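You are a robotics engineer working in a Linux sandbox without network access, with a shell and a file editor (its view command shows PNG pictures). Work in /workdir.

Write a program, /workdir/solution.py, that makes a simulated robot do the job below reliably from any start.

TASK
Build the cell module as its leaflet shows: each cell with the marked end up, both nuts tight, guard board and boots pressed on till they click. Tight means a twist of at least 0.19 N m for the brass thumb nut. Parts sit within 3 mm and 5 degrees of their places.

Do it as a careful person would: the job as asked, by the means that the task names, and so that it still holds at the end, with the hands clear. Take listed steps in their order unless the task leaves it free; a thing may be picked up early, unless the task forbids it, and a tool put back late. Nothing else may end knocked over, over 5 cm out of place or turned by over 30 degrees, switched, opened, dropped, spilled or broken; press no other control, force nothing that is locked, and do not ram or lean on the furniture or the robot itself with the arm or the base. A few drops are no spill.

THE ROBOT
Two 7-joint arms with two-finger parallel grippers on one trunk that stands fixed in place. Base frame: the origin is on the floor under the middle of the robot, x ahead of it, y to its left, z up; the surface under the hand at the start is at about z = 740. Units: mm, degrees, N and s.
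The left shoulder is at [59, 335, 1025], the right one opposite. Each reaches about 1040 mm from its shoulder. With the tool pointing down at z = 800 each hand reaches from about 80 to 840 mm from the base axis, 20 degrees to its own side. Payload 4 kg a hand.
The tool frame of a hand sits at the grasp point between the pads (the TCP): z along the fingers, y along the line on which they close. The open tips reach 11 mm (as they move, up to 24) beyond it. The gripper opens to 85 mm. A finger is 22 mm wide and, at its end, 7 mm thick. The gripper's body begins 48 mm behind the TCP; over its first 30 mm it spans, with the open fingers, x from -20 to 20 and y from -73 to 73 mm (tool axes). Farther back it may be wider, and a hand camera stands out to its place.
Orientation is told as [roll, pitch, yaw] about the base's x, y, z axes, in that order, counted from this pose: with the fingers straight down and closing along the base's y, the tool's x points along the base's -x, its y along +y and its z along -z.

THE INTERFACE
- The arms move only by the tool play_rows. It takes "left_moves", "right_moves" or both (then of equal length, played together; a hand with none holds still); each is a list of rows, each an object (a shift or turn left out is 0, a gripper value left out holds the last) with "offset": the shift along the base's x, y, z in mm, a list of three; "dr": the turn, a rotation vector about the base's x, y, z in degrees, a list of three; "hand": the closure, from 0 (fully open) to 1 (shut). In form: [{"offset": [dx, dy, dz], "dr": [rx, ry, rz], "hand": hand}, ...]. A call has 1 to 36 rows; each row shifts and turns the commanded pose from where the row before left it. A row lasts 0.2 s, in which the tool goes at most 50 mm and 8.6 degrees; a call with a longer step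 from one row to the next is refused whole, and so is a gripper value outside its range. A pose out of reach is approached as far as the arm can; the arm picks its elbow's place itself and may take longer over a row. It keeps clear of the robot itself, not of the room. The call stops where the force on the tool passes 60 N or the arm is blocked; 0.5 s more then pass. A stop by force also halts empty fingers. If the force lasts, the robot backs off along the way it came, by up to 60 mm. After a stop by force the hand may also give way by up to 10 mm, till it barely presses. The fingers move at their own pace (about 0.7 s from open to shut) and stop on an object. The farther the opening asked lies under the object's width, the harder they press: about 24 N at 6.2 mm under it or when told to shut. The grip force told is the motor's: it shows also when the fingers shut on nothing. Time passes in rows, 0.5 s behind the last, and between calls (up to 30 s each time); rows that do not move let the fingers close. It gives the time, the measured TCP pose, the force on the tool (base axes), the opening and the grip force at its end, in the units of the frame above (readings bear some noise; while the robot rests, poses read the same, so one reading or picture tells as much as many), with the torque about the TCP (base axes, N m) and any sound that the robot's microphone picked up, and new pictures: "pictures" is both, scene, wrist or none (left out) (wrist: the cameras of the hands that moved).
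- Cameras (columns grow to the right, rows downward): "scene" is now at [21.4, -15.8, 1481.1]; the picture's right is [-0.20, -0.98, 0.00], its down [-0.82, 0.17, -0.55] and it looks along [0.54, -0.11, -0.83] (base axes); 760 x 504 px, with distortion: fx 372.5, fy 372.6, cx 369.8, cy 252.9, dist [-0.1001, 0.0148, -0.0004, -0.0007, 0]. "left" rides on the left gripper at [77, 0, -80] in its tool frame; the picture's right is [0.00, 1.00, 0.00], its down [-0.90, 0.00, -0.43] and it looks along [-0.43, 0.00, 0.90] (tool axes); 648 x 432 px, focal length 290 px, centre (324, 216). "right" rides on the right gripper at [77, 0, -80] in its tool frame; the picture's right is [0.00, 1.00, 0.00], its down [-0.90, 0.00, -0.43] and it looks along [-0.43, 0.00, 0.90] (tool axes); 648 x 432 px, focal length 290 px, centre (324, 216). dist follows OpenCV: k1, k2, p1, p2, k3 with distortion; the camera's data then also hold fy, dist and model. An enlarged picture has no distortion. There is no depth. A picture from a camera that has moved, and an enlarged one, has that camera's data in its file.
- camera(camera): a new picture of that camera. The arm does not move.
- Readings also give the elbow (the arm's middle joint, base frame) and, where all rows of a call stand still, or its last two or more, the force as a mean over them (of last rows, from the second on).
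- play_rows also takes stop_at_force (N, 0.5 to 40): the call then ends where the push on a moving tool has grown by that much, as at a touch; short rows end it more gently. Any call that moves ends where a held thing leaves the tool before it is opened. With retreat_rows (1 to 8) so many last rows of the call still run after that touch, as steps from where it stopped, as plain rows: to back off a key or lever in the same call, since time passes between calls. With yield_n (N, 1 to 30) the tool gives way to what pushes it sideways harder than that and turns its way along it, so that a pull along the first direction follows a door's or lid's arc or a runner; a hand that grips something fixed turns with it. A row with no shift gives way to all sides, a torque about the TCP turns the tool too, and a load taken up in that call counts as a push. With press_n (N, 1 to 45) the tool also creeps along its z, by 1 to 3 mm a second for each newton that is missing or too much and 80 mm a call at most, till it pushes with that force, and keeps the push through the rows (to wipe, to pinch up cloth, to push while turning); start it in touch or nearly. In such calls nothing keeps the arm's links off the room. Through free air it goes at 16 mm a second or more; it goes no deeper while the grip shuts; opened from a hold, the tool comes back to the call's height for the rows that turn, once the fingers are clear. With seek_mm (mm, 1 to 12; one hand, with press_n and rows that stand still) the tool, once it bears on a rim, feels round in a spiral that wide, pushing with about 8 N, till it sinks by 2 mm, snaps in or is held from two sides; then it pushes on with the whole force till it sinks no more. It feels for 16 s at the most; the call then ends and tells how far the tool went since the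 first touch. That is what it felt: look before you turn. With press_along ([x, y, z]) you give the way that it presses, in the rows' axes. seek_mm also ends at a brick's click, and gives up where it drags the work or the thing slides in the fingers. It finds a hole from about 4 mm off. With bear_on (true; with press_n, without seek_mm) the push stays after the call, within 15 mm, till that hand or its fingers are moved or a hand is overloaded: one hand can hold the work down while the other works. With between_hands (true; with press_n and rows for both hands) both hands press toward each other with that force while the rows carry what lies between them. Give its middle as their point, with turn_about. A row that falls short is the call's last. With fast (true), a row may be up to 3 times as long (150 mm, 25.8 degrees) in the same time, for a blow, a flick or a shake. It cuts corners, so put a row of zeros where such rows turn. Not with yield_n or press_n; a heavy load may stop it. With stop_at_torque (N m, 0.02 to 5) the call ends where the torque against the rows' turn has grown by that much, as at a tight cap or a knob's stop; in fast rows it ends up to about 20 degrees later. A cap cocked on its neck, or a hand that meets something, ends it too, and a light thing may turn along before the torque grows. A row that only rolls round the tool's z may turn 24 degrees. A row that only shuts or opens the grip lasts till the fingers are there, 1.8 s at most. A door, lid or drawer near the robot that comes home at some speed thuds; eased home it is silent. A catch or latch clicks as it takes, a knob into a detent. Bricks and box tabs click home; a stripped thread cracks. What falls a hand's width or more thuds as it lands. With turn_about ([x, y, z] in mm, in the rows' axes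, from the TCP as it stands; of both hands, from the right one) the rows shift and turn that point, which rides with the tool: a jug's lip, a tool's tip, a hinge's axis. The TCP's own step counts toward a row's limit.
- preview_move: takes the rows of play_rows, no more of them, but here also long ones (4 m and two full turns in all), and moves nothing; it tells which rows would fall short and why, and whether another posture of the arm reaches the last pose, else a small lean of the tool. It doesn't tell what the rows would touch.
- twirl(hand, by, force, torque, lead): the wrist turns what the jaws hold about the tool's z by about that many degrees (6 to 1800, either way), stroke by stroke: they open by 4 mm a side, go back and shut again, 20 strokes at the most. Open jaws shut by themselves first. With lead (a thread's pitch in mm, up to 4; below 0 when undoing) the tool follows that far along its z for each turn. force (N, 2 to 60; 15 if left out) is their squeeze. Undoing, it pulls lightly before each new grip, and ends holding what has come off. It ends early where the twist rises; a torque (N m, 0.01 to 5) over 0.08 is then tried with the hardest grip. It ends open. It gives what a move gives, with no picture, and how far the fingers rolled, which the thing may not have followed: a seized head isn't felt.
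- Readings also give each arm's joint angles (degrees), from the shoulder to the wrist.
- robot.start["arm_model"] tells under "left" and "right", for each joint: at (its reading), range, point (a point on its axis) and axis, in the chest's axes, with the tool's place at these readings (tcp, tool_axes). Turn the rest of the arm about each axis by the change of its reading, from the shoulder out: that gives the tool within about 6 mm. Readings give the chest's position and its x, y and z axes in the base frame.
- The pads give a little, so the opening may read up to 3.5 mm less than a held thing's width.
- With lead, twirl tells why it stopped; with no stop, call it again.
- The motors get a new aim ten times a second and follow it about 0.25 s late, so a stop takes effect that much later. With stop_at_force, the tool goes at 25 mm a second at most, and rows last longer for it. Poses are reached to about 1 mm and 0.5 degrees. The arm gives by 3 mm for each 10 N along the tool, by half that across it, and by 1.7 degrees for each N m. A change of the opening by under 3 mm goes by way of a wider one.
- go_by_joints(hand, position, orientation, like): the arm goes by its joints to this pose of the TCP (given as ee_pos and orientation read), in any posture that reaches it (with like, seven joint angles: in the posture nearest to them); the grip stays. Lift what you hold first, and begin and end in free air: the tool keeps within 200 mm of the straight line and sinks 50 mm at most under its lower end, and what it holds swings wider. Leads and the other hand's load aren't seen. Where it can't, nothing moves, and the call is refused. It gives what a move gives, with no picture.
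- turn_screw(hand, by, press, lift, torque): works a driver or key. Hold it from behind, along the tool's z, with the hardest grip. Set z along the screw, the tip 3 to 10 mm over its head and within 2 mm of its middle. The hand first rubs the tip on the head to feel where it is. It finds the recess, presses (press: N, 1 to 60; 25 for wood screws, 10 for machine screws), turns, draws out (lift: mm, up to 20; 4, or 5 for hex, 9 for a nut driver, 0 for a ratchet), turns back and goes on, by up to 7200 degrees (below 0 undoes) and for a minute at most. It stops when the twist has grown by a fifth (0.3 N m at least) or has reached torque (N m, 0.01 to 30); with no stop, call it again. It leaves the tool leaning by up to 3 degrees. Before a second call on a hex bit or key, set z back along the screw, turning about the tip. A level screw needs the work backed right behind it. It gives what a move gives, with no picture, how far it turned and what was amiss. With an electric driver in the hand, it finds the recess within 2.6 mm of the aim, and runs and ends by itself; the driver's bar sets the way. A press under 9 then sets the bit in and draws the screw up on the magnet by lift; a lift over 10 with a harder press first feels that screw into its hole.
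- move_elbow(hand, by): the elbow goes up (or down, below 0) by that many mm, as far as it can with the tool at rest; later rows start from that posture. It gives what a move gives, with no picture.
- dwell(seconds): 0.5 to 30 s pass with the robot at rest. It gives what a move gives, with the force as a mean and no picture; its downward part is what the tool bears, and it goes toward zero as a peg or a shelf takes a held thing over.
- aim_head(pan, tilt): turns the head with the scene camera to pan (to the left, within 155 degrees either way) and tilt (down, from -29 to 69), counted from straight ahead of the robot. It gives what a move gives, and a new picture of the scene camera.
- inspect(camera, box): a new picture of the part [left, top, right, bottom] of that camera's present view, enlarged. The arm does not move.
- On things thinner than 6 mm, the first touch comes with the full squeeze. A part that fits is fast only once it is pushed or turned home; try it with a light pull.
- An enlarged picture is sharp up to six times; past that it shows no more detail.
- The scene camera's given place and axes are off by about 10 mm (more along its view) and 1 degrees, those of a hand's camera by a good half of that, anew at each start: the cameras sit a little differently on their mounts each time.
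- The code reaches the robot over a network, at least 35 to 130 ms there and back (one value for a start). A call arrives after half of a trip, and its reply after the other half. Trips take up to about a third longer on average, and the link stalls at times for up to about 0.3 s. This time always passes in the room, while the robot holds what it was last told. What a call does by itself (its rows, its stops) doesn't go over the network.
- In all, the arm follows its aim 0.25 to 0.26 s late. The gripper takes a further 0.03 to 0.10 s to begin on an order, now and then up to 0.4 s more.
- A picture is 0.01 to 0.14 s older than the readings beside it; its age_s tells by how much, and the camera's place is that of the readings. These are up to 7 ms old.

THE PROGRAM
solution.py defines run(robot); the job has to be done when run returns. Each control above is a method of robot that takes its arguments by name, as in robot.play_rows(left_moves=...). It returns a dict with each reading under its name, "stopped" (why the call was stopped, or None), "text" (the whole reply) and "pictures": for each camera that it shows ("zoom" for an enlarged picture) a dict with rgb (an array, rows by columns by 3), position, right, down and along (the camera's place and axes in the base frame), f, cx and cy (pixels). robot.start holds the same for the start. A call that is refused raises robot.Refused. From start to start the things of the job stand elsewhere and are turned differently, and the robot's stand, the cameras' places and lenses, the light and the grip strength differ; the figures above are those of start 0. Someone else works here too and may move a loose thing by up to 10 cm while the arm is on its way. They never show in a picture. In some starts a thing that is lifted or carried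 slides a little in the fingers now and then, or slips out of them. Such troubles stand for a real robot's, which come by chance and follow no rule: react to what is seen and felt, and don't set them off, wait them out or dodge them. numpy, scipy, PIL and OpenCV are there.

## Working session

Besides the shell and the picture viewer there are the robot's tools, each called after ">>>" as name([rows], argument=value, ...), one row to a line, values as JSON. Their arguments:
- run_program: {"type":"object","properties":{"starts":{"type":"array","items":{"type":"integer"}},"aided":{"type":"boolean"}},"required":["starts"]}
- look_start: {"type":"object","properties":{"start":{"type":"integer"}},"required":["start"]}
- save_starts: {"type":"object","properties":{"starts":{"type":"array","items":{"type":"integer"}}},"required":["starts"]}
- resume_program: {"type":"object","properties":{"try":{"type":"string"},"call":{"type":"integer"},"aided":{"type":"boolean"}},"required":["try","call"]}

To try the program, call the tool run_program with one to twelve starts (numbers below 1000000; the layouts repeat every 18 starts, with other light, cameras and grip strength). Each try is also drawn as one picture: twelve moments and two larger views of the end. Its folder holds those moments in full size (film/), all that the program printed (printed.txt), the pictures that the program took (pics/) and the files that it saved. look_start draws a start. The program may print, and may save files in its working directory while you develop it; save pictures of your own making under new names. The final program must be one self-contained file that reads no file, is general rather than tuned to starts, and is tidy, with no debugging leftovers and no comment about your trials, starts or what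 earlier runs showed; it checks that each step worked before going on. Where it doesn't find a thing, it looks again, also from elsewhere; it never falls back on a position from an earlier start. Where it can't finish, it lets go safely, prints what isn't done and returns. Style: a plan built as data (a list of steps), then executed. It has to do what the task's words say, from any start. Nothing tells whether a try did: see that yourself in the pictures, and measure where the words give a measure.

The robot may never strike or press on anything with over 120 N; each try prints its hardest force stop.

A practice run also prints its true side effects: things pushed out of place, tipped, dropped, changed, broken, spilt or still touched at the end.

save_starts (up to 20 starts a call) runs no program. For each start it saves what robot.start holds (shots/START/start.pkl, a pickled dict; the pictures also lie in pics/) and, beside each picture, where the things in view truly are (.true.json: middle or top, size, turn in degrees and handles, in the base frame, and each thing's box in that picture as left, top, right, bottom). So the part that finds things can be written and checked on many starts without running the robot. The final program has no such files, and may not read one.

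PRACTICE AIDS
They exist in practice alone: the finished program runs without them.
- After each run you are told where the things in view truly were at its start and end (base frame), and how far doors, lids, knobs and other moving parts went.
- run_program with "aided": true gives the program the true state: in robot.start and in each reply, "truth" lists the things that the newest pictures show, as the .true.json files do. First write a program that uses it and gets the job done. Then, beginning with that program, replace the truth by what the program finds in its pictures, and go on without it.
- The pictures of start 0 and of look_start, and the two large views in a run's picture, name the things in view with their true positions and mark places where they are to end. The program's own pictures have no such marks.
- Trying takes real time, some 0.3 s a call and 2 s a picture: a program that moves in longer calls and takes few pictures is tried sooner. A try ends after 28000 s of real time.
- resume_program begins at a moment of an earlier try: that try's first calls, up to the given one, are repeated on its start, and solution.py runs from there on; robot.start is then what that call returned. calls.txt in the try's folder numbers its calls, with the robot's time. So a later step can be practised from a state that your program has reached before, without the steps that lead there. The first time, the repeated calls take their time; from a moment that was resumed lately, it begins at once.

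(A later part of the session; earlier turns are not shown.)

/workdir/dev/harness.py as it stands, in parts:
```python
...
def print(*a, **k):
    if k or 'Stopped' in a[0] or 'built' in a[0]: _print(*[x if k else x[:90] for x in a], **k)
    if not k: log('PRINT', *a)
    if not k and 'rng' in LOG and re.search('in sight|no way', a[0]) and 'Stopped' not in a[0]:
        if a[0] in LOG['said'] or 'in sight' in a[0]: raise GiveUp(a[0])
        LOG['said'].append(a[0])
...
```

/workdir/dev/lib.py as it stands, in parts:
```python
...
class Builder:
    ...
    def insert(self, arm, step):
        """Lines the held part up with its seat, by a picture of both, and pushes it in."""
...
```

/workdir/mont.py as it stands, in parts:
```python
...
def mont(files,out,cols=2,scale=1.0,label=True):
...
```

```bash
cd /workdir; diff solution.py /tmp/clean_v2.py && echo same; wc solution.py; ls runs | tail -12; ls runs/039_start136* ; ls runs/039_start136*/film
```

```text
same
 1748 11032 91026 solution.py
038_start134
038_start135
039_start136
039_start137
039_start138
039_start139
039_start140
039_start141
039_start142
039_start143
039_start144
039_start145
calls.txt
film
film.png
pics
printed.txt
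solution.py
00_0s.png
01_40s.png
02_84s.png
03_173s.png
04_245s.png
05_346s.png
06_546s.png
07_751s.png
08_975s.png
09_1184s.png
10_1458s.png
11_1621s.png
```

View /workdir/runs/039_start136/film.png

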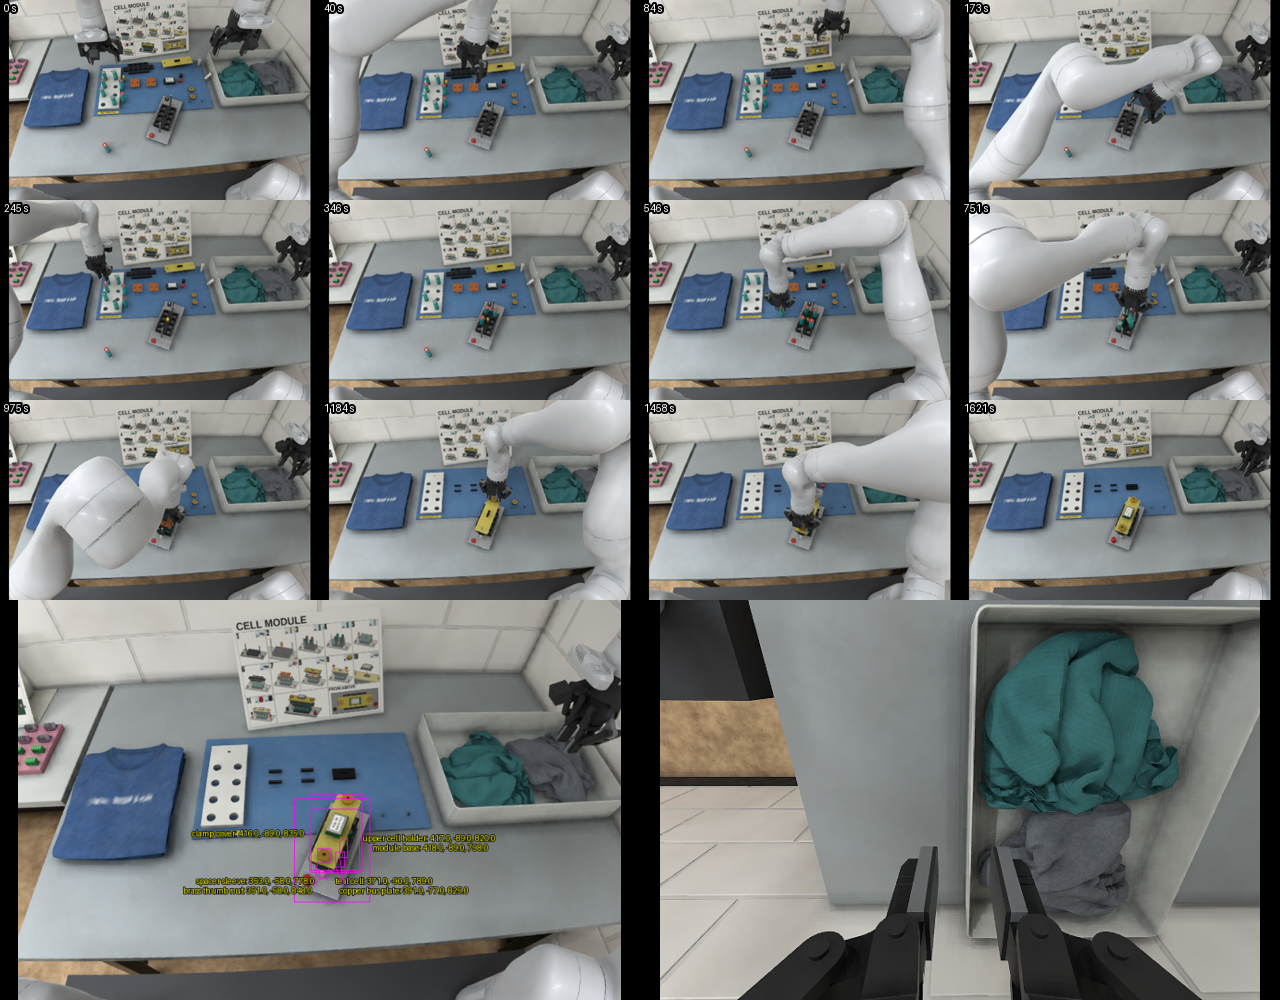

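```bash
cd /workdir; python -c "
from PIL import Image
print(Image.open('runs/039_start136/film.png').size)"; cat runs/039_start136/printed.txt; cat mont.py
```

```text
(1280, 1000)
cell with - up: the cell slipped out of the fingers
cell with - up: the cell slipped out of the fingers
The module is built.
import sys,cv2,numpy as np
def mont(files,out,cols=2,scale=1.0,label=True):
    ims=[cv2.imread(f) if isinstance(f,str) else f for f in files]
    ims=[cv2.resize(i,None,fx=scale,fy=scale,interpolation=cv2.INTER_AREA if scale<1 else cv2.INTER_CUBIC) for i in ims]
    h=max(i.shape[0] for i in ims);w=max(i.shape[1] for i in ims)
    rows=(len(ims)+cols-1)//cols
    M=np.zeros((rows*h,cols*w,3),np.uint8)
    for k,i in enumerate(ims):
        M[k//cols*h:k//cols*h+i.shape[0],k%cols*w:k%cols*w+i.shape[1]]=i
        if label and isinstance(files[k],str):
            p=files[k].split('/')
            cv2.putText(M,(p[1]+' ' if len(p)>2 else '')+p[-1][:-4],(k%cols*w+3,k//cols*h+12),0,0.45,(0,255,255),1)
    cv2.imwrite(out,M)
if __name__=='__main__':
    mont(sys.argv[4:],sys.argv[1],int(sys.argv[2]),float(sys.argv[3]))
```

```bash
cd /workdir; for s in 136 137 138 139 140 141 142 143 144 145; do ls runs/039_start$s/pics/*.png | tail -4 | xargs -n1 basename | tr '\n' ' '; echo; done; tail -12 runs/039_start136/calls.txt | cut -c1-200
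```

```text
677_zoom.png 685_zoom.png 686_zoom.png 696_zoom.png 
689_zoom.png 699_zoom.png 700_zoom.png 710_zoom.png 
637_zoom.png 646_zoom.png 647_zoom.png 656_zoom.png 
600_zoom.png 608_zoom.png 609_zoom.png 621_zoom.png 
692_zoom.png 702_zoom.png 703_zoom.png 712_zoom.png 
612_zoom.png 622_zoom.png 623_zoom.png 632_zoom.png 
536_zoom.png 545_zoom.png 546_zoom.png 556_zoom.png 
593_zoom.png 602_zoom.png 603_zoom.png 612_zoom.png 
650_zoom.png 658_zoom.png 659_zoom.png 668_zoom.png 
597_zoom.png 605_zoom.png 606_zoom.png 615_zoom.png 
632 1602.1 s inspect
633 1603.7 s play_rows
634 1604.9 s play_rows
635 1606.3 s play_rows
636 1607.7 s play_rows
637 1609.1 s play_rows
638 1610.5 s play_rows
639 1611.4 s play_rows
640 1613.2 s play_rows
641 1615.3 s play_rows
642 1615.5 s inspect
643 1620.5 s play_rows
```

```bash
cd /workdir; F=""; for s in 136 137 138 139 140 141 142 143 144 145; do F="$F $(ls runs/039_start$s/pics/*.png | tail -1)"; done; python mont.py /tmp/end039.png 4 0.6 $F; python -c "
from PIL import Image
print(Image.open('/tmp/end039.png').size)"
```

```text
(1556, 777)
```

View /tmp/end039.png

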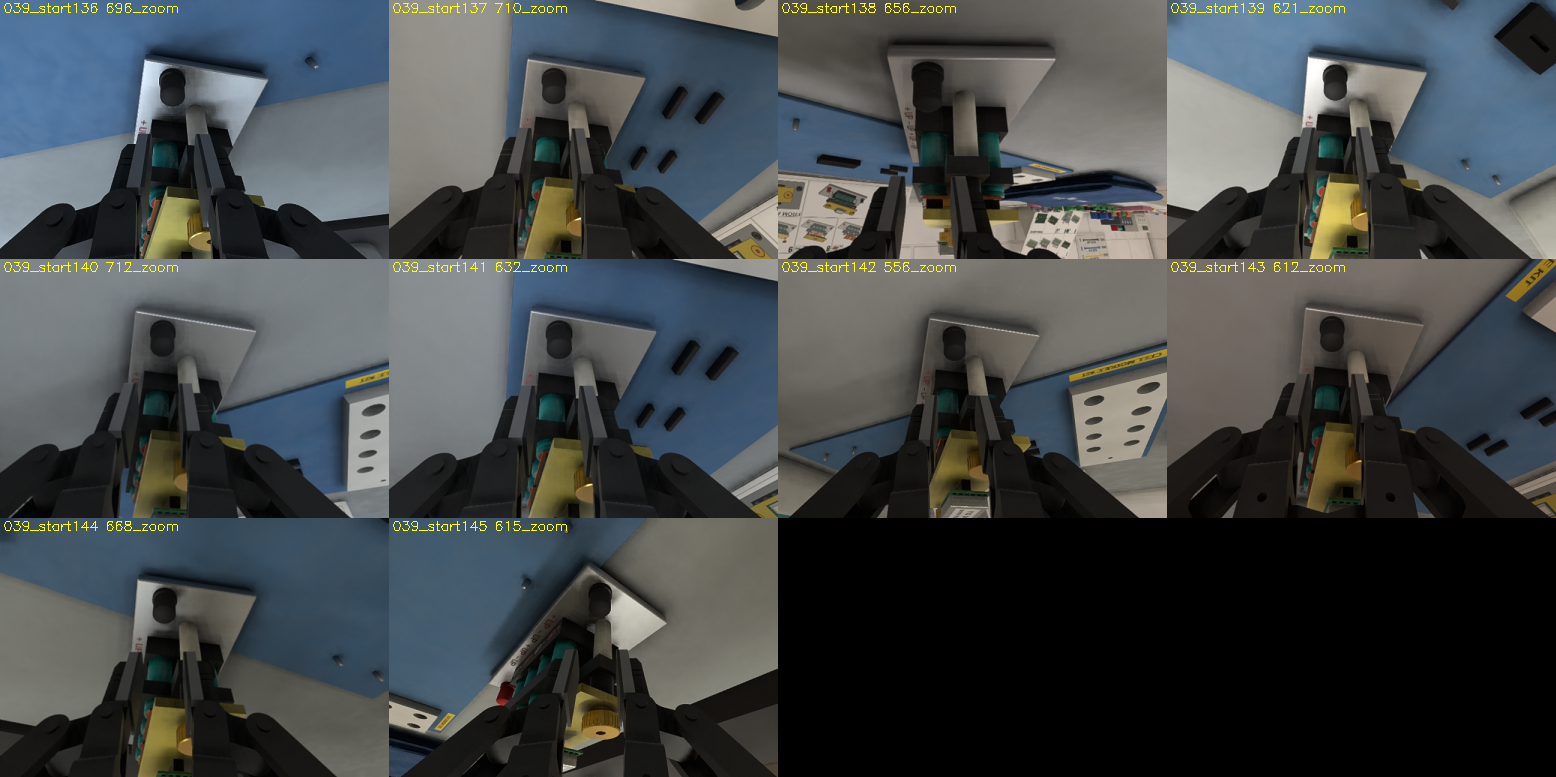

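```bash
cd /workdir; cat > /tmp/endcrop.py <<'E'
import cv2,glob,numpy as np,sys
sys.path.insert(0,'/workdir')
from mont import mont
ims=[]
for d in sorted(glob.glob('runs/%s_start*'%sys.argv[1])):
    f=sorted(glob.glob(d+'/film/*.png'))[-1]
    im=cv2.imread(f)
    hsv=cv2.cvtColor(im,cv2.COLOR_BGR2HSV)
    m=((hsv[...,0]>20)&(hsv[...,0]<34)&(hsv[...,1]>110)&(hsv[...,2]>70)).astype(np.uint8)
    f0=cv2.imread(sorted(glob.glob(d+'/film/*.png'))[0])
    diff=(np.abs(f0.astype(int)-im).max(2)>35).astype(np.uint8)
    s=cv2.boxFilter((m*diff).astype(np.float32),-1,(41,41))
    y,x=np.unravel_index(s.argmax(),s.shape)
    x=min(max(x,70),im.shape[1]-70);y=min(max(y+10,70),im.shape[0]-70)
    c=cv2.resize(im[y-70:y+70,x-70:x+70],None,fx=2.6,fy=2.6,interpolation=cv2.INTER_CUBIC)
    cv2.putText(c,d[5:],(3,14),0,0.5,(0,255,255),1)
    ims.append(c)
mont(ims,'/tmp/endcrop.png',4)
E
python /tmp/endcrop.py 039
```

```text
(no output)
```

View /tmp/endcrop.png

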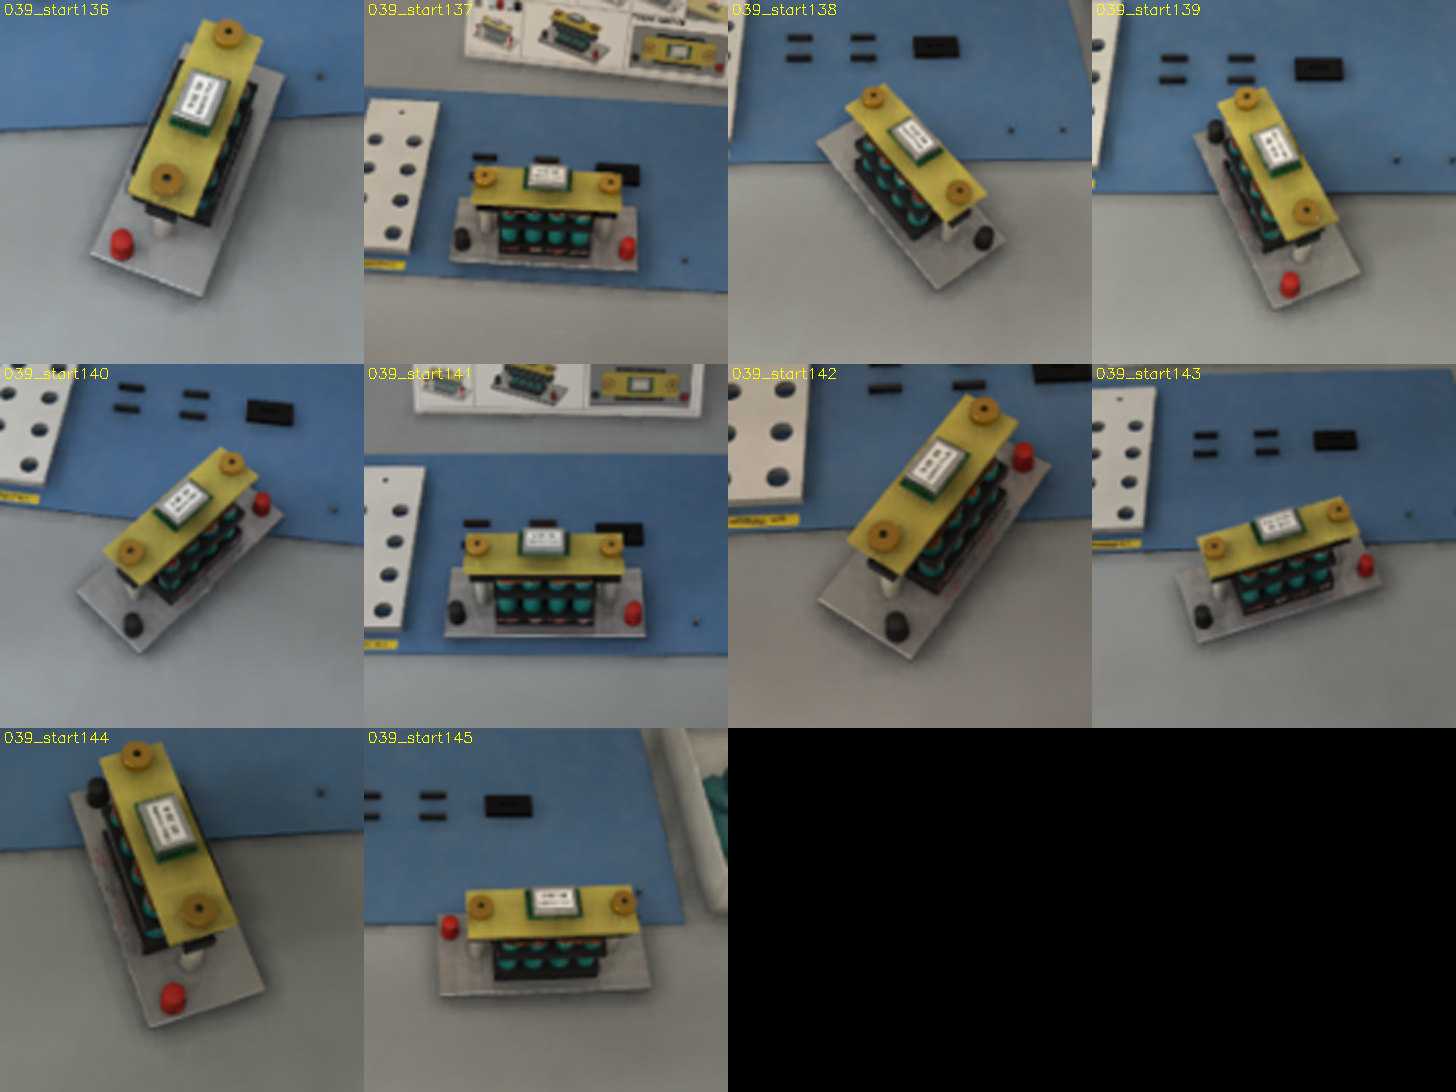

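```bash
cd /workdir; F=$(ls runs/039_start138/pics/*.png | tail -12); python mont.py /tmp/m138.png 4 0.55 $F; for s in 136 137 138 139 140 141 142 143 144 145; do echo "-- $s"; cat runs/039_start$s/printed.txt; done
```

```text
-- 136
cell with - up: the cell slipped out of the fingers
cell with - up: the cell slipped out of the fingers
The module is built.
-- 137
temperature sensor: the sensor is not seen in its seat
upper holder: the holder slipped out of the fingers
upper holder: the fingers did not get hold of the holder
The module is built.
-- 138
cell with + up: the cell slipped out of the fingers
bus plate: the plate slipped out of the fingers
The module is built.
-- 139
The module is built.
-- 140
bus plate: the plate slipped out of the fingers
bus plate: the plate slipped out of the fingers
The module is built.
-- 141
temperature sensor: the sensor is not seen in its seat
The module is built.
-- 142
The module is built.
-- 143
upper holder: the fingers did not get hold of the holder
The module is built.
-- 144
bus plate: the left arm fell short by 115 mm (stopped in row 12 (left hand): the held thing left the tool; the commanded pose is now the measured one)
The module is built.
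-- 145
temperature sensor: the sensor is not seen in its seat
The module is built.
```

View /tmp/m138.png

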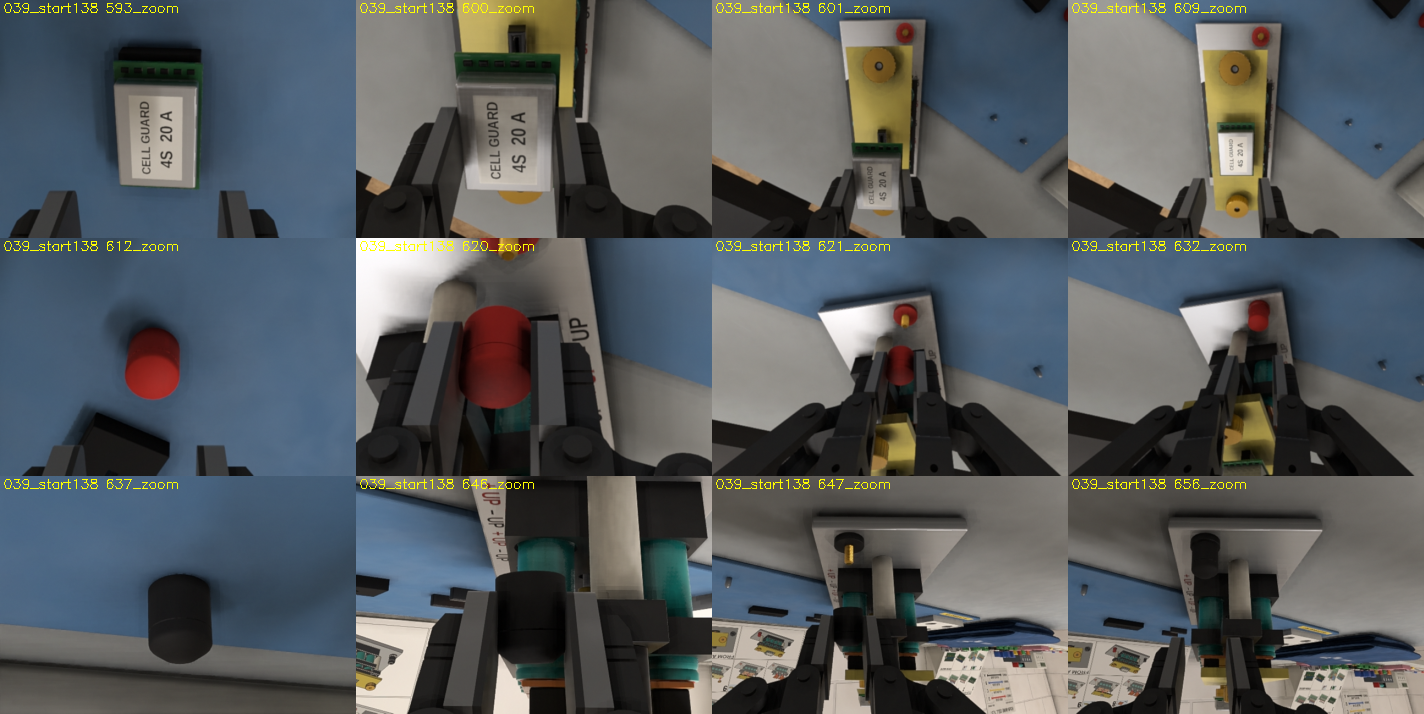

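```bash
cd /workdir; sed -n 1,560p solution.py
```

```text
"""Builds the cell module of the leaflet with two arms.

The hand cameras survey the table and are calibrated on what they see. Every part is a model
of boxes and cylinders that is found by its colours and fitted to the edges in the pictures.
PLAN lists the leaflet's steps; each one is picked, measured in the hand, fitted by feel and checked.
Units: mm, degrees, N, s. A pose is a 4 x 4 matrix in the robot's base frame.
"""
import itertools
import re
from collections import namedtuple
from contextlib import suppress
from functools import cached_property, lru_cache

import cv2
import numpy as np
from scipy.optimize import least_squares
from scipy.spatial.transform import Rotation

# ---------------------------------------------------------------- geometry

X, Y, Z = np.eye(3)
TABLE = 740


def rot(vector):
    """Rotation matrices from rotation vectors in degrees."""
    return Rotation.from_rotvec(np.asarray(vector, float), degrees=True).as_matrix()


def rotvec(matrix):
    return Rotation.from_matrix(matrix).as_rotvec(degrees=True)


def pose(position=(0, 0, 0), axes=np.eye(3)):
    position, axes = np.asarray(position, float), np.asarray(axes, float)
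    result = np.zeros(np.broadcast_shapes(position.shape[:-1], axes.shape[:-2]) + (4, 4))
    result[..., :3, :3], result[..., :3, 3], result[..., 3, 3] = axes, position, 1
    return result


def inverse(frame):
    axes = np.swapaxes(frame[..., :3, :3], -1, -2)
    return pose(-(axes @ frame[..., :3, 3:])[..., 0], axes)


def shifted(frame, offset):
    return pose(frame[..., :3, 3] + offset, frame[..., :3, :3])


def apply(frame, points):
    """Points of a frame (or of a stack of frames) in the frame's parent."""
    origin = frame[:3, 3] if frame.ndim == 2 else frame[..., None, :3, 3]
    return np.asarray(points) @ np.swapaxes(frame[..., :3, :3], -1, -2) + origin


def dot(a, b):
    return np.einsum('...i,...i->...', a, b)


def length(vector):
    return np.sqrt(dot(vector, vector))


def unit(vector):
    return vector / (length(vector)[..., None] + 1e-9)


def angle(a, b):
    return np.degrees(np.arctan2(length(np.cross(a, b)), dot(a, b)))


def swing(a, b):
    """The smallest rotation that turns direction a into direction b."""
    return rot(unit(np.cross(a, b) + 1e-7 * X) * angle(a, b)[..., None])


def gap(a, b):
    """Distance and angle between two poses."""
    return length(a[:3, 3] - b[:3, 3]), length(rotvec(a[:3, :3] @ b[:3, :3].T))


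class Solids:
    """A set of boxes and cylinders, for clearances and lines of sight."""

    def __init__(self, frames, halves, rounds):
        self.frames = np.reshape(frames, (-1, 4, 4))
        self.halves = np.reshape(halves, (-1, 3))
        self.rounds = np.asarray(rounds, bool)

    @staticmethod
    def union(sets):
        sets = list(sets) + [Solids([], [], [])]
        return Solids(*(np.concatenate([getattr(s, name) for s in sets]) for name in ('frames', 'halves', 'rounds')))

    def moved(self, frame):
        return Solids(frame @ self.frames, self.halves, self.rounds)

    def subset(self, keep):
        return Solids(self.frames[keep], self.halves[keep], self.rounds[keep])

    def near(self, points, radius):
        return self.subset(self.distances(np.reshape(points, (-1, 3))).min(axis=1) < radius)

    def distances(self, points):
        """Signed distance from each solid (rows) to each point (columns)."""
        local = np.abs(apply(inverse(self.frames), points))
        local[self.rounds, :, 0] = length(local[self.rounds, :, :2])
        local[self.rounds, :, 1] = 0
        local -= self.halves[:, None]
        deepest = np.maximum(np.maximum(local[..., 0], local[..., 1]), local[..., 2])
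        return length(np.maximum(local, 0)) + np.minimum(deepest, 0)

    def distance(self, points):
        return self.distances(np.reshape(points, (-1, 3))).min(axis=0, initial=999).reshape(np.shape(points)[:-1])

    def entries(self, starts, ends):
        """How far along each line, from 0 to 1, it first enters a solid; 1 if it enters none."""
        back = inverse(self.frames)
        start = apply(back, starts)
        ray = apply(back, np.atleast_2d(ends)) - start + 1e-9
        half = np.maximum(self.halves - 0.25, 0.01)[:, None]
        a, b = (-half - start) / ray, (half - start) / ray
        enter, leave = np.minimum(a, b).max(axis=2), np.maximum(a, b).min(axis=2)
        square = dot(ray[..., :2], ray[..., :2])
        middle = -dot(start[..., :2], ray[..., :2]) / square
        chord = np.sqrt(np.maximum(middle ** 2 - (dot(start[..., :2], start[..., :2]) - half[..., 0] ** 2) / square, 0))
        chord[~self.rounds] = np.inf
        enter, leave = np.maximum(enter, middle - chord).clip(0), np.minimum(leave, middle + chord)
        return np.where(enter < leave, enter, 1).min(axis=0, initial=1)

    def hides(self, points, eye):
        return self.entries(points, eye) < 1


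class Relief:
    """How high the solids rise over each square millimetre of the table."""

    CORNER, SIZE = np.array([100, -800]), np.array([1100, 1500])

    def __init__(self, solids):
        self.heights = np.full(self.SIZE, TABLE, np.float32)
        for frame, half, is_round in zip(solids.frames, solids.halves + 0.5, solids.rounds):
            middle, extent = frame[:2, 3] - self.CORNER, np.abs(frame[:2, :3]) @ half + 1
            patch = tuple(map(slice, *np.clip([middle - extent, middle + extent], 0, self.SIZE).astype(int)))
            feet = np.insert(np.mgrid[patch].reshape(2, -1).T + self.CORNER, 2, TABLE, axis=1)
            rise = 500 * (1 - Solids(frame, half, [is_round]).entries(feet + 500 * Z, feet))
            self.heights[patch] = np.maximum(self.heights[patch], TABLE + rise.reshape(self.heights[patch].shape))
        self.widened = {0: self.heights}

    def under(self, points, margin=0):
        """The greatest height within a margin round each point."""
        if margin not in self.widened:
            self.widened[margin] = cv2.dilate(self.heights, cv2.getStructuringElement(cv2.MORPH_ELLIPSE, (2 * margin + 1,) * 2))
        cells = np.clip(points[..., :2] - self.CORNER + 0.5, 0, self.SIZE - 1).astype(int)
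        return self.widened[margin][cells[..., 0], cells[..., 1]]

    def headroom(self, points, margin=0):
        return (points[:, 2] - self.under(points, margin)).min()


Shape = namedtuple('Shape', 'centre half colour round dome slopes', defaults=[False, 0, None])


def box(size_x, size_y, bottom, top, colour=None, x=0, y=0):
    """A box; with no height, a rectangle that is drawn on a face."""
    return Shape(np.array([x, y, (bottom + top) / 2]), np.array([size_x, size_y, top - bottom]) / 2, colour)


def rod(diameter, bottom, top, colour=None, x=0, y=0, dome=0, slopes=(0, 90)):
    """An upright cylinder; with no height, a hole or disc that is drawn on a face.

    Its top rim is rounded by dome and joins two faces with the given slopes.
    """
    return box(diameter, diameter, bottom, top, colour, x, y)._replace(round=True, dome=dome, slopes=slopes)


def spread(half, step):
    count = max(1, int(round(2 * half / step)))
    return ((np.arange(count) + 0.5) / count * 2 - 1) * half


def ring(radius, step):
    turns = spread(np.pi, min(step / radius, np.pi / 4))
    return np.stack([np.cos(turns), np.sin(turns), 0 * turns], axis=1)


def faces(shape):
    """Which ways along z a shape's flat faces look; a mark at the very bottom looks down."""
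    return (1, -1) if shape.half[2] else (1,) if shape.centre[2] else (-1,)


def shape_edges(shape, step):
    """Rows of (point, tangent, normals of the two faces, radius if the edge is a rounded one)."""
    centre, half, ends = shape.centre, shape.half, faces(shape)
    if shape.round:
        for end, out in itertools.product(ends, ring(half[0], step)):
            dome, normals = shape.dome * (end > 0), (Z * end, out if half[2] else Z * end)
            if dome:
                normals = [Z * np.cos(slope) + out * np.sin(slope) for slope in np.radians(shape.slopes)]
            yield centre + out * (half[0] - dome) + Z * end * (half[2] - dome), np.cross(Z, out), *normals, dome
        for side, z in itertools.product(ends if half[2] else (), spread(half[2] - shape.dome / 2, step)):
            yield centre + Z * (z - shape.dome / 2), Z * side, Z, -Z, half[0]
        return
    for along, first, second in ((X, Z, Y), (Y, Z, X), (Z, X, Y))[:3 if half[2] else 2]:
        for a, b, t in itertools.product(ends, (1, -1), spread(half @ along, step)):
            yield centre + along * t + (first * a + second * b) * half, along, first * a, second * b if half[2] else Z, 0


def shape_skin(shape, step):
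    """Rows of (point, normal) all over a shape."""
    centre, half = shape.centre, shape.half
    for normal, first, second in ((Z, X, Y), (X, Y, Z), (Y, Z, X))[:1 if shape.round or not half[2] else 3]:
        for side, a, b in itertools.product(faces(shape), spread(half @ first, step), spread(half @ second, step)):
            if not shape.round or np.hypot(a, b) < half[0] - 0.5:
                yield centre + normal * side * half + first * a + second * b, normal * side
    if shape.round and half[2]:
        for out, z in itertools.product(ring(half[0], step), spread(half[2], step)):
            yield centre + out * half[0] + Z * z, out


class Model:
    """A part's shapes, with samples of its visible edges and of its coloured skin. z is up when it is built in."""

    def __init__(self, key, step, shapes):
        self.key, self.shapes = COLOURS.index(key), shapes
        solid = [s for s in shapes if s.half[2]]
        self.solids = Solids([pose(s.centre) for s in solid], [s.half for s in solid], [s.round for s in solid])
        self.round = all(s.round for s in shapes)
        self.middle = Z * max(s.centre[2] + s.half[2] for s in solid) / 2
        self.flip = pose(2 * max(solid, key=lambda s: s.half.prod()).centre, rot(180 * X))
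        self._sample_edges(step)
        self._sample_skin(1.2 * step)
        self.radius = length(self.hull - self.middle).max()

    def _sample_edges(self, step):
        rows = [row for shape in self.shapes for row in shape_edges(shape, step)]
        point, tangent, first, second, limb = map(np.array, zip(*rows))
        beside, over, across = (self.solids.distance(point + 0.2 * (a * first + b * second)) < 0
                                for a, b in ((1, -1), (-1, 1), (1, 1)))
        seam = (limb == 0) & (dot(first, second) == 0) & ((beside ^ over) & ~across | beside & over)
        self.points, self.tangents, self.firsts, self.seconds, self.limbs = (
            column[~seam] for column in (point, tangent, first, second, limb))
        self.hull = self.points + self.limbs[:, None] * unit(self.firsts + self.seconds)

    def _sample_skin(self, step):
        rows = []
        for index, shape in enumerate(self.shapes):
            later = [s for s in self.shapes[index + 1:] if not s.half[2]]
            marks = Solids([pose(s.centre) for s in later], [s.half for s in later], [s.round for s in later])
            point, normal = map(np.array, zip(*shape_skin(shape, step)))
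            bare = (self.solids.distance(point + 0.2 * normal) > 0) & (marks.distance(point) > 0.3)
            rows += [(p, n, COLOURS.index(shape.colour)) for p, n in zip(point[bare], normal[bare])]
        self.skin, self.normals, self.colours = map(np.array, zip(*rows))
        inner = self.skin - 3 * self.normals
        self.core = np.vstack([self.middle, inner[self.solids.distance(inner) < -2.9]])

    def outline(self, eye):
        """The edge samples as seen from an eye in the model's frame, and which ones face it."""
        sight = eye - self.points
        side = unit(np.cross(self.tangents, sight))
        limb = self.limbs * np.where(dot(side, self.firsts + self.seconds) < 0, -1, 1)
        first, second = dot(sight, self.firsts) > 0, dot(sight, self.seconds) > 0
        return self.points + limb[:, None] * side, np.where(limb == 0, first | second, first ^ second)

    def turn_between(self, a, b):
        """The angle between two poses; of a round part, between the lines of its axis."""
        return 90 - abs(90 - angle(a[:3, 2], b[:3, 2])) if self.round else gap(a, b)[1]


# ---------------------------------------------------------------- the kit

COLOURS = [None, 'teal', 'red', 'yellow', 'brass', 'copper', 'green', 'blue', 'black', 'dark', 'white', 'grey', 'metal']
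COLUMNS, ROWS, POSTS = (-42, -14, 14, 42), (-21, 21), (-72, 72)
SOCKETS = list(itertools.product(COLUMNS, ROWS))
TERMINALS = {'red': (101, -26), 'black': (-101, -26)}


def boot(colour):
    return Model(colour, 1.5, [rod(18, 0, 18.1, colour, dome=0.8, slopes=(38, 90)),
                               rod(10.6, 5, 21, colour, dome=0.8, slopes=(0, 38)), rod(7.5, 0, 0)])


MODELS = {
    'mat': Model('blue', 8, [box(330, 580, 0, 6, 'blue'), box(263, 101, 6, 18, 'grey', -6.5, 216),
                             box(30, 60, 6, 14, None, 11, -92), *(box(6, 34, 6, 16, None, x, y) for x in (-5, 27) for y in (4, 89)),
                             *(rod(5, 6, 22, None, -122, y) for y in (-241, -175))]),
    'bin': Model('grey', 8, [box(322, 465, 0, 85, 'grey')]),
    'shirts': Model('blue', 12, [box(330, 274, 0, 34, 'blue')]),
    'leaflet': Model('yellow', 6, [box(320, 420, 0, 10, None, 114, 120), box(62, 147, 10, 10, 'metal'),
                                   box(38, 110, 10, 10, 'yellow'), box(24, 36, 10, 10), rod(14, 10, 10, 'red', -17.5, -64.5)]),
    'base': Model('red', 4, [box(230, 100, 0, 11, 'metal'), box(112.2, 71.8, 11, 33.5, 'black'), rod(10, 33.5, 33.5),
                             *(rod(23.4, 33.5, 33.5, None, x, y) for x, y in SOCKETS),
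                             *(rod(5.6, 11, 110.5, None, x, dome=2.7) for x in POSTS),
                             *(rod(20.6, 11, 15.2, colour, *at) for colour, at in TERMINALS.items()),
                             *(rod(6, 15.2, 30.7, None, *at, dome=2.9) for at in TERMINALS.values())]),
    'cover': Model('yellow', 4, [box(172, 54, 20, 26, 'yellow'), box(30, 8, 26, 35, 'black'),
                                 *(box(104, 14, 9, 20, None, 0, y) for y in (-20, 20)),
                                 *(rod(17, 0, 20, None, x) for x in POSTS), *(rod(7.4, 26, 26, None, x) for x in POSTS)]),
    'holder': Model('black', 4, [box(113, 72, 0, 12, 'black'), box(168, 26, 0, 12, 'black'),
                                 *(rod(6, 12, 29, 'black', x, dome=2.9) for x in COLUMNS),
                                 *(rod(22, 12, 12, None, x, y) for x, y in SOCKETS),
                                 *(rod(7, 12, 12, None, x) for x in POSTS)]),
    'cell': Model('teal', 2.5, [rod(21, 0, 70, 'teal'), rod(17.6, 70, 70, 'red'), rod(8.4, 70, 70), rod(17.6, 0, 0, 'metal')]),
    'plate': Model('copper', 3, [box(48, 56, 0, 2, 'copper'), *(rod(7.5, 2, 2, None, x) for x in (-14, 14))]),
    'board': Model('green', 2.5, [box(22, 1, 0, 6), box(30, 8, 6, 8.4), box(56, 34, 8.4, 10, 'green'),
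                                  box(44, 30.5, 10, 18, 'metal'), box(36, 20, 18, 18, 'grey')]),
    'sensor': Model('yellow', 1.5, [rod(7, 0, 28, 'metal'), rod(12, 28, 46, 'yellow')]),
    'nut': Model('brass', 2, [rod(15, 0, 4), rod(24.4, 4, 14, 'brass'), rod(6.2, 14, 14), rod(7, 0, 0)]),
    'red boot': boot('red'),
    'black boot': boot('dark'),
    'sleeve': Model('white', 2, [rod(16, 0, 50, 'white'), rod(7.6, 50, 50), rod(7.6, 0, 0)]),
}

SURROUNDINGS = {'bin': pose((0, -563.5, 0)), 'shirts': pose((-49, 470, 0))}
IN_TRAY, EITHER_WAY_UP, STUBBY = ('cell', 'sensor'), ('sleeve', 'plate'), ('nut', 'red boot', 'black boot')

TUMBLED = [rot(heading * Z) @ rot(tilt * Y) for tilt in range(0, 181, 15)
           for heading in spread(180, 15 / max(np.sin(np.radians(tilt)), 0.01))]


def level(step, turn=180):
    """Orientations of a part that lies flat."""
    return [rot(yaw * Z) for yaw in range(0, turn, step)]


def tipped(step, *tilts):
    """Orientations of a part that is tilted about its own axes."""
    return [yaw @ rot(tilt) for yaw in level(step, 360) for tilt in tilts]


Stock = namedtuple('Stock', 'count orientations heights sure', defaults=[0.46])
KIT = {
    'mat': Stock(1, level(2, 360), [0], 0.3),
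    'leaflet': Stock(1, [rot(yaw * Z) @ rot(-61 * Y) for yaw in range(-30, 31, 2)], [-2]),
    'base': Stock(1, level(4, 360), [3]),
    'cover': Stock(1, level(5) + tipped(10, 30 * X, 60 * X, 90 * X, 159 * X, 20 * Y, 40 * Y), [4]),
    'holder': Stock(1, level(5) + tipped(10, 30 * X, 60 * X, 90 * X, 155 * X, 20 * Y, 40 * Y), [4]),
    'cell': Stock(8, TUMBLED, [4]),
    'plate': Stock(2, level(10) + tipped(20, 25 * X, 25 * Y, 65 * X, 65 * Y), [3, 16]),
    'board': Stock(1, level(10) + tipped(12, 28 * X, 60 * X, 95 * X, 140 * X, 180 * X, 45 * Y, 90 * Y, 140 * Y), [6]),
    'sensor': Stock(1, TUMBLED, [3]),
    'nut': Stock(2, TUMBLED, [3]),
    'red boot': Stock(1, TUMBLED, [3]),
    'black boot': Stock(1, TUMBLED, [3]),
    'sleeve': Stock(2, TUMBLED, [3]),
}


# ---------------------------------------------------------------- pictures

CAMERA_MOUNT = pose((77, 0, -80), rot(-25.5 * Y) @ rot(90 * Z))
NEAR = (3, 2, 1.2, 0.8)
FAR, WIDE = (5, 4, *NEAR), (12, 8, 6, 5, 4, *NEAR)
LOOSE, SLIDING = (20, 20, 20, 30, 30, 30), (10, 10, 0.02, 0.01, 0.01, 5)
STANCES = ('upright', 'lying', 'leaning')
HUES = {'red': (-20, 11, 0.4), 'copper': (11, 29, 0.35), 'brass': (29, 48, 0.35), 'yellow': (41, 62, 0.35),
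        'green': (105, 158, 0.28), 'teal': (158, 195, 0.2), 'blue': (200, 225, 0.25)}


class Item:
    """A thing on the table or in the module."""

    def __init__(self, kind, frame):
        self.kind, self.pose, self.model = kind, frame, MODELS[kind]

    @property
    def centre(self):
        return apply(self.pose, self.model.middle)

    @property
    def solids(self):
        return self.model.solids.moved(self.pose)

    def has_room(self, things, leeway=0):
        """Whether it keeps out of the table and the other things. It may stand in the mat's tray, and cloth gives way."""
        core, firm_shapes = apply(self.pose, self.model.core), {'shirts': 0, 'mat': 1 if self.kind in IN_TRAY else None}
        if any(thing.kind == self.kind and length(thing.centre - self.centre) < 10 for thing in things):
            return False
        firm = Solids.union(thing.solids.subset(slice(firm_shapes.get(thing.kind))) for thing in things)
        return core[:, 2].min() > TABLE - 2 - leeway and firm.near(self.centre, self.model.radius).distance(core).min() > -0.5 - leeway

    def air(self, things):
        """How far it is from resting on the table or on one of the things."""
        hull = apply(self.pose, self.model.hull)
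        return abs(min(hull[:, 2].min() - TABLE, solids_of(things).near(self.centre, self.model.radius + 5).distance(hull).min()))


def without(things, item):
    return [thing for thing in things if thing is not item]


def solids_of(things, but=None):
    return Solids.union(thing.solids for thing in without(things, but))


class Camera:
    """What is learnt about a camera: how it sits on its mount, and its colour cast."""

    def __init__(self):
        self.correction = np.eye(4)
        self.balance = np.ones(3, np.float32)


class View:
    """A picture with the place of its camera."""

    def __init__(self, camera, picture, mount=None, blockers=Solids.union([])):
        self.camera, self.rgb, self.blockers = camera, picture['rgb'], blockers
        axes = Rotation.from_matrix(np.column_stack([picture[k] for k in ('right', 'down', 'along')])).as_matrix()
        self.given = pose(picture['position'], axes) if mount is None else mount
        self.f, self.centre = picture['f'], np.array([picture['cx'], picture['cy']]) - 0.5
        self.size = np.array(self.rgb.shape[1::-1])

    @property
    def frame(self):
        return self.given @ self.camera.correction

    @property
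    def eye(self):
        return self.frame[:3, 3]

    def project(self, points):
        """Pixels and depths of points."""
        local = apply(inverse(self.frame), points)
        depth = np.maximum(local[..., 2], 1)
        return local[..., :2] * (self.f / depth[..., None]) + self.centre, depth

    def plane(self, corner, scale):
        """The mapping to pixels from a level grid with this corner and spacing."""
        to_ray = self.frame[:3, :3].T @ np.column_stack([X * scale, Y * scale, corner - self.eye])
        return np.array([[self.f, 0, self.centre[0]], [0, self.f, self.centre[1]], [0, 0, 1]]) @ to_ray

    def shows(self, pixels, margin=2):
        return ((pixels > margin) & (pixels < self.size - 1 - margin)).all(axis=-1)

    @cached_property
    def tones(self):
        """Log brightness and two colour differences: edges look alike in light and in shade."""
        logs = np.log(cv2.GaussianBlur(self.rgb.astype(np.float32), (0, 0), 0.7) + 25)
        return logs @ np.float32([[0.3, 0.5, 0.2], [0.8, -0.8, 0], [0.4, 0.4, -0.8]]).T

    @cached_property
    def colours(self):
        """For each pixel, one bit for each of COLOURS that it may be."""
        smooth = cv2.GaussianBlur(self.rgb, (0, 0), 0.7) * self.camera.balance
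        hue, strength, value = cv2.split(cv2.cvtColor(smooth, cv2.COLOR_RGB2HSV))
        masks = {name: ((hue - low) % 360 < high - low) & (strength > least) & (strength * value > 0.09)
                 for name, (low, high, least) in HUES.items()}
        patch = np.ones((int(26 * self.f / (self.eye[2] - TABLE)) | 1,) * 2)
        masks['black'] = (value < 0.55) & (strength * value < 0.1)
        masks['grey'] = (value > 0.42) & (strength < 0.25)
        masks['metal'] = masks['grey'] | masks['black'] | masks['blue']
        masks['dark'] = masks['black'] & (value < 0.72 * cv2.morphologyEx(value, cv2.MORPH_CLOSE, patch))
        masks['white'] = masks['grey'] & (value > np.maximum(1.22 * cv2.morphologyEx(value, cv2.MORPH_OPEN, patch), 1))
        return sum(masks[name].astype(np.uint16) << bit for bit, name in enumerate(COLOURS) if name)


Matches = namedtuple('Matches', 'points normals errors weights samples')
Agreement = namedtuple('Agreement', 'edges colours samples')


def in_sight(item, view, points, facing, others):
    """Indices of those points of an item that the view shows."""
    samples = np.flatnonzero(facing & view.shows(view.project(points)[0]))
    if len(samples) == 0:
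        return samples
    sight = item.centre + unit(view.eye - item.centre) * np.arange(0, 300, 20)[:, None]
    nearby = Solids.union([others, view.blockers]).near(sight, item.model.radius + 12)
    return samples[~Solids.union([item.solids, nearby]).hides(points[samples], view.eye)]


def match_edges(item, view, reach, others):
    """Looks across each visible edge of an item, up to reach mm, for the edge in the picture."""
    model, eye = item.model, view.eye
    local, facing = model.outline(apply(inverse(item.pose), eye))
    points = apply(item.pose, local)
    samples = in_sight(item, view, points + unit(eye - points) * np.minimum(model.limbs, 3)[:, None], facing, others)
    if len(samples) < 8:
        return None
    points = points[samples]
    pixels = view.project(points)[0]
    normals = unit(np.cross(model.tangents[samples] @ item.pose[:3, :3].T, points - eye))
    across = unit((normals @ view.frame[:3, :3])[:, :2])
    scale = dot(view.project(points + 0.1 * normals)[0] - pixels, across) / 0.1
    span = max(reach * np.median(scale), 2.0)
    steps = np.arange(-np.ceil(span) - 2, np.ceil(span) + 2.1, 0.5)
    line = pixels[:, None] + across[:, None] * steps[:, None]
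    strips = np.array([cv2.remap(view.tones, (line + side * across[:, None, ::-1] * [1, -1]).astype(np.float32), None,
                                 cv2.INTER_LINEAR, borderMode=cv2.BORDER_REPLICATE) for side in (-1.2, 0, 1.2)])
    slope = length((strips[:, :, 2:] - strips[:, :, :-2]).mean(axis=0))
    slope *= slope ** 2 / (slope ** 2 + 0.7 * length(strips[2] - strips[0])[:, 1:-1] ** 2 + 1e-9)
    left, middle, right, steps = slope[:, :-2], slope[:, 1:-1], slope[:, 2:], steps[2:-2]
    merit = ((middle >= left) & (middle > right)) * middle / (middle + 0.08) * np.exp(-0.7 * (steps / span) ** 2)
    row, best = np.arange(len(samples)), merit.argmax(axis=1)
    left, middle, right = left[row, best], middle[row, best], right[row, best]
    found = steps[best] + 0.25 * np.clip((right - left) / np.maximum(2 * middle - left - right, 1e-6), -1, 1)
    weights = (merit[row, best] > 0) * middle ** 2 / (middle ** 2 + 0.025 ** 2)
    return Matches(points, normals * scale[:, None], found, weights, samples)


def refine(groups, views, things, reaches=NEAR, slack=LOOSE, axes=np.eye(3), cameras=()):
    """Fits groups of items, each moving as one body, and the mounts of the given cameras to the edges in the views.

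    things may hide them; slack is how far a group may be off, in mm along the three axes and in degrees about them.
    """
    others = {item: solids_of(things, item) for group in groups for item in group}
    prior = np.concatenate([np.tile(slack, len(groups)), np.tile(LOOSE, len(cameras))]) ** -2.0
    total = np.zeros(len(prior))
    for reach in reaches:
        blocks = []
        for (index, group), view in itertools.product(enumerate(groups), views):
            for found in filter(None, (match_edges(item, view, reach, others[item]) for item in group)):
                rows = np.zeros((len(found.errors), len(prior) // 6, 2, 3))
                rows[:, index] = sensitivity(found, group[0].centre) @ axes
                if view.camera in cameras:
                    rows[:, len(groups) + cameras.index(view.camera)] = -sensitivity(found, view.eye) @ view.frame[:3, :3]
                noise = np.hypot(0.5, 0.25 * reach * length(found.normals))
                blocks.append((rows.reshape(len(noise), -1) / noise[:, None], found.errors / noise, found.weights))
        if not blocks:
            return
        rows, errors, weights = map(np.concatenate, zip(*blocks))
        step = np.zeros(len(prior))
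        for width in (3, 2, 1.5, 1):
            trust = weights / (1 + ((errors - rows @ step) / width) ** 2) ** 2
            step = np.linalg.solve(rows.T @ (rows * trust[:, None]) + np.diag(prior), rows.T @ (errors * trust) - prior * total)
        total += step
        for group, change in zip(groups, step.reshape(-1, 6)):
            motion = pose(group[0].centre + axes @ change[:3], rot(axes @ change[3:])) @ pose(-group[0].centre)
            for item in group:
                item.pose = motion @ item.pose
        for camera, change in zip(cameras, step.reshape(-1, 6)[len(groups):]):
            camera.correction = camera.correction @ pose(change[:3], rot(change[3:]))


def sensitivity(found, pivot):
    """By how many pixels each matched edge moves for a millimetre of shift and a degree of turn about a pivot."""
    return np.stack([found.normals, np.radians(np.cross(found.points - pivot, found.normals))], axis=1)


def table_features(view, middle):
    """Corner features of a view laid flat on the table: places there, descriptors and rays."""
    axes, scale = view.frame[:3, :3], 0.8
    corners = (np.array([[0, 0], [1, 0], [0, 1], [1, 1]]) * view.size - view.centre) / view.f
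    rays = np.column_stack([corners, np.ones(4)]) @ axes.T
    ground = view.eye + rays * ((TABLE + 20 - view.eye[2]) / np.minimum(rays[:, 2:], -0.2))
    low, high = (np.clip(end, middle - 480, middle + 480) for end in (ground.min(axis=0), ground.max(axis=0)))
    to_ray = axes.T @ np.column_stack([X * scale, Y * scale, [low[0], low[1], TABLE + 20] - view.eye])
    to_pixel = np.array([[view.f, 0, view.centre[0]], [0, view.f, view.centre[1]], [0, 0, 1]]) @ to_ray
    grey = np.uint8(255 * (cv2.cvtColor(view.rgb, cv2.COLOR_RGB2GRAY) / 255) ** 0.7)
    size = tuple(int(side) + 16 for side in (high - low)[:2] / scale)
    flat, inside = (cv2.warpPerspective(image, to_pixel, size, flags=cv2.INTER_LINEAR | cv2.WARP_INVERSE_MAP, borderMode=mode)
                    for image, mode in ((grey, cv2.BORDER_REPLICATE), (np.ones_like(grey), cv2.BORDER_CONSTANT)))
    sift = cv2.SIFT_create(contrastThreshold=0.015)
    spots = {(*k.pt, k.size, k.octave) for k in sift.detect(flat, cv2.erode(inside, np.ones((15, 15)))) if k.size < 20}
    spots, descriptors = sift.compute(flat, [cv2.KeyPoint(x, y, width, 0, 0, octave) for x, y, width, octave in sorted(spots)])
    spots = np.reshape([(k.pt[0] - 0.25, k.pt[1] - 0.25, 1) for k in spots], (-1, 3))
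    return spots[:, :2] * scale + low[:2], descriptors, unit(spots @ to_ray.T)


def calibrate_mounts(views, middle):
```

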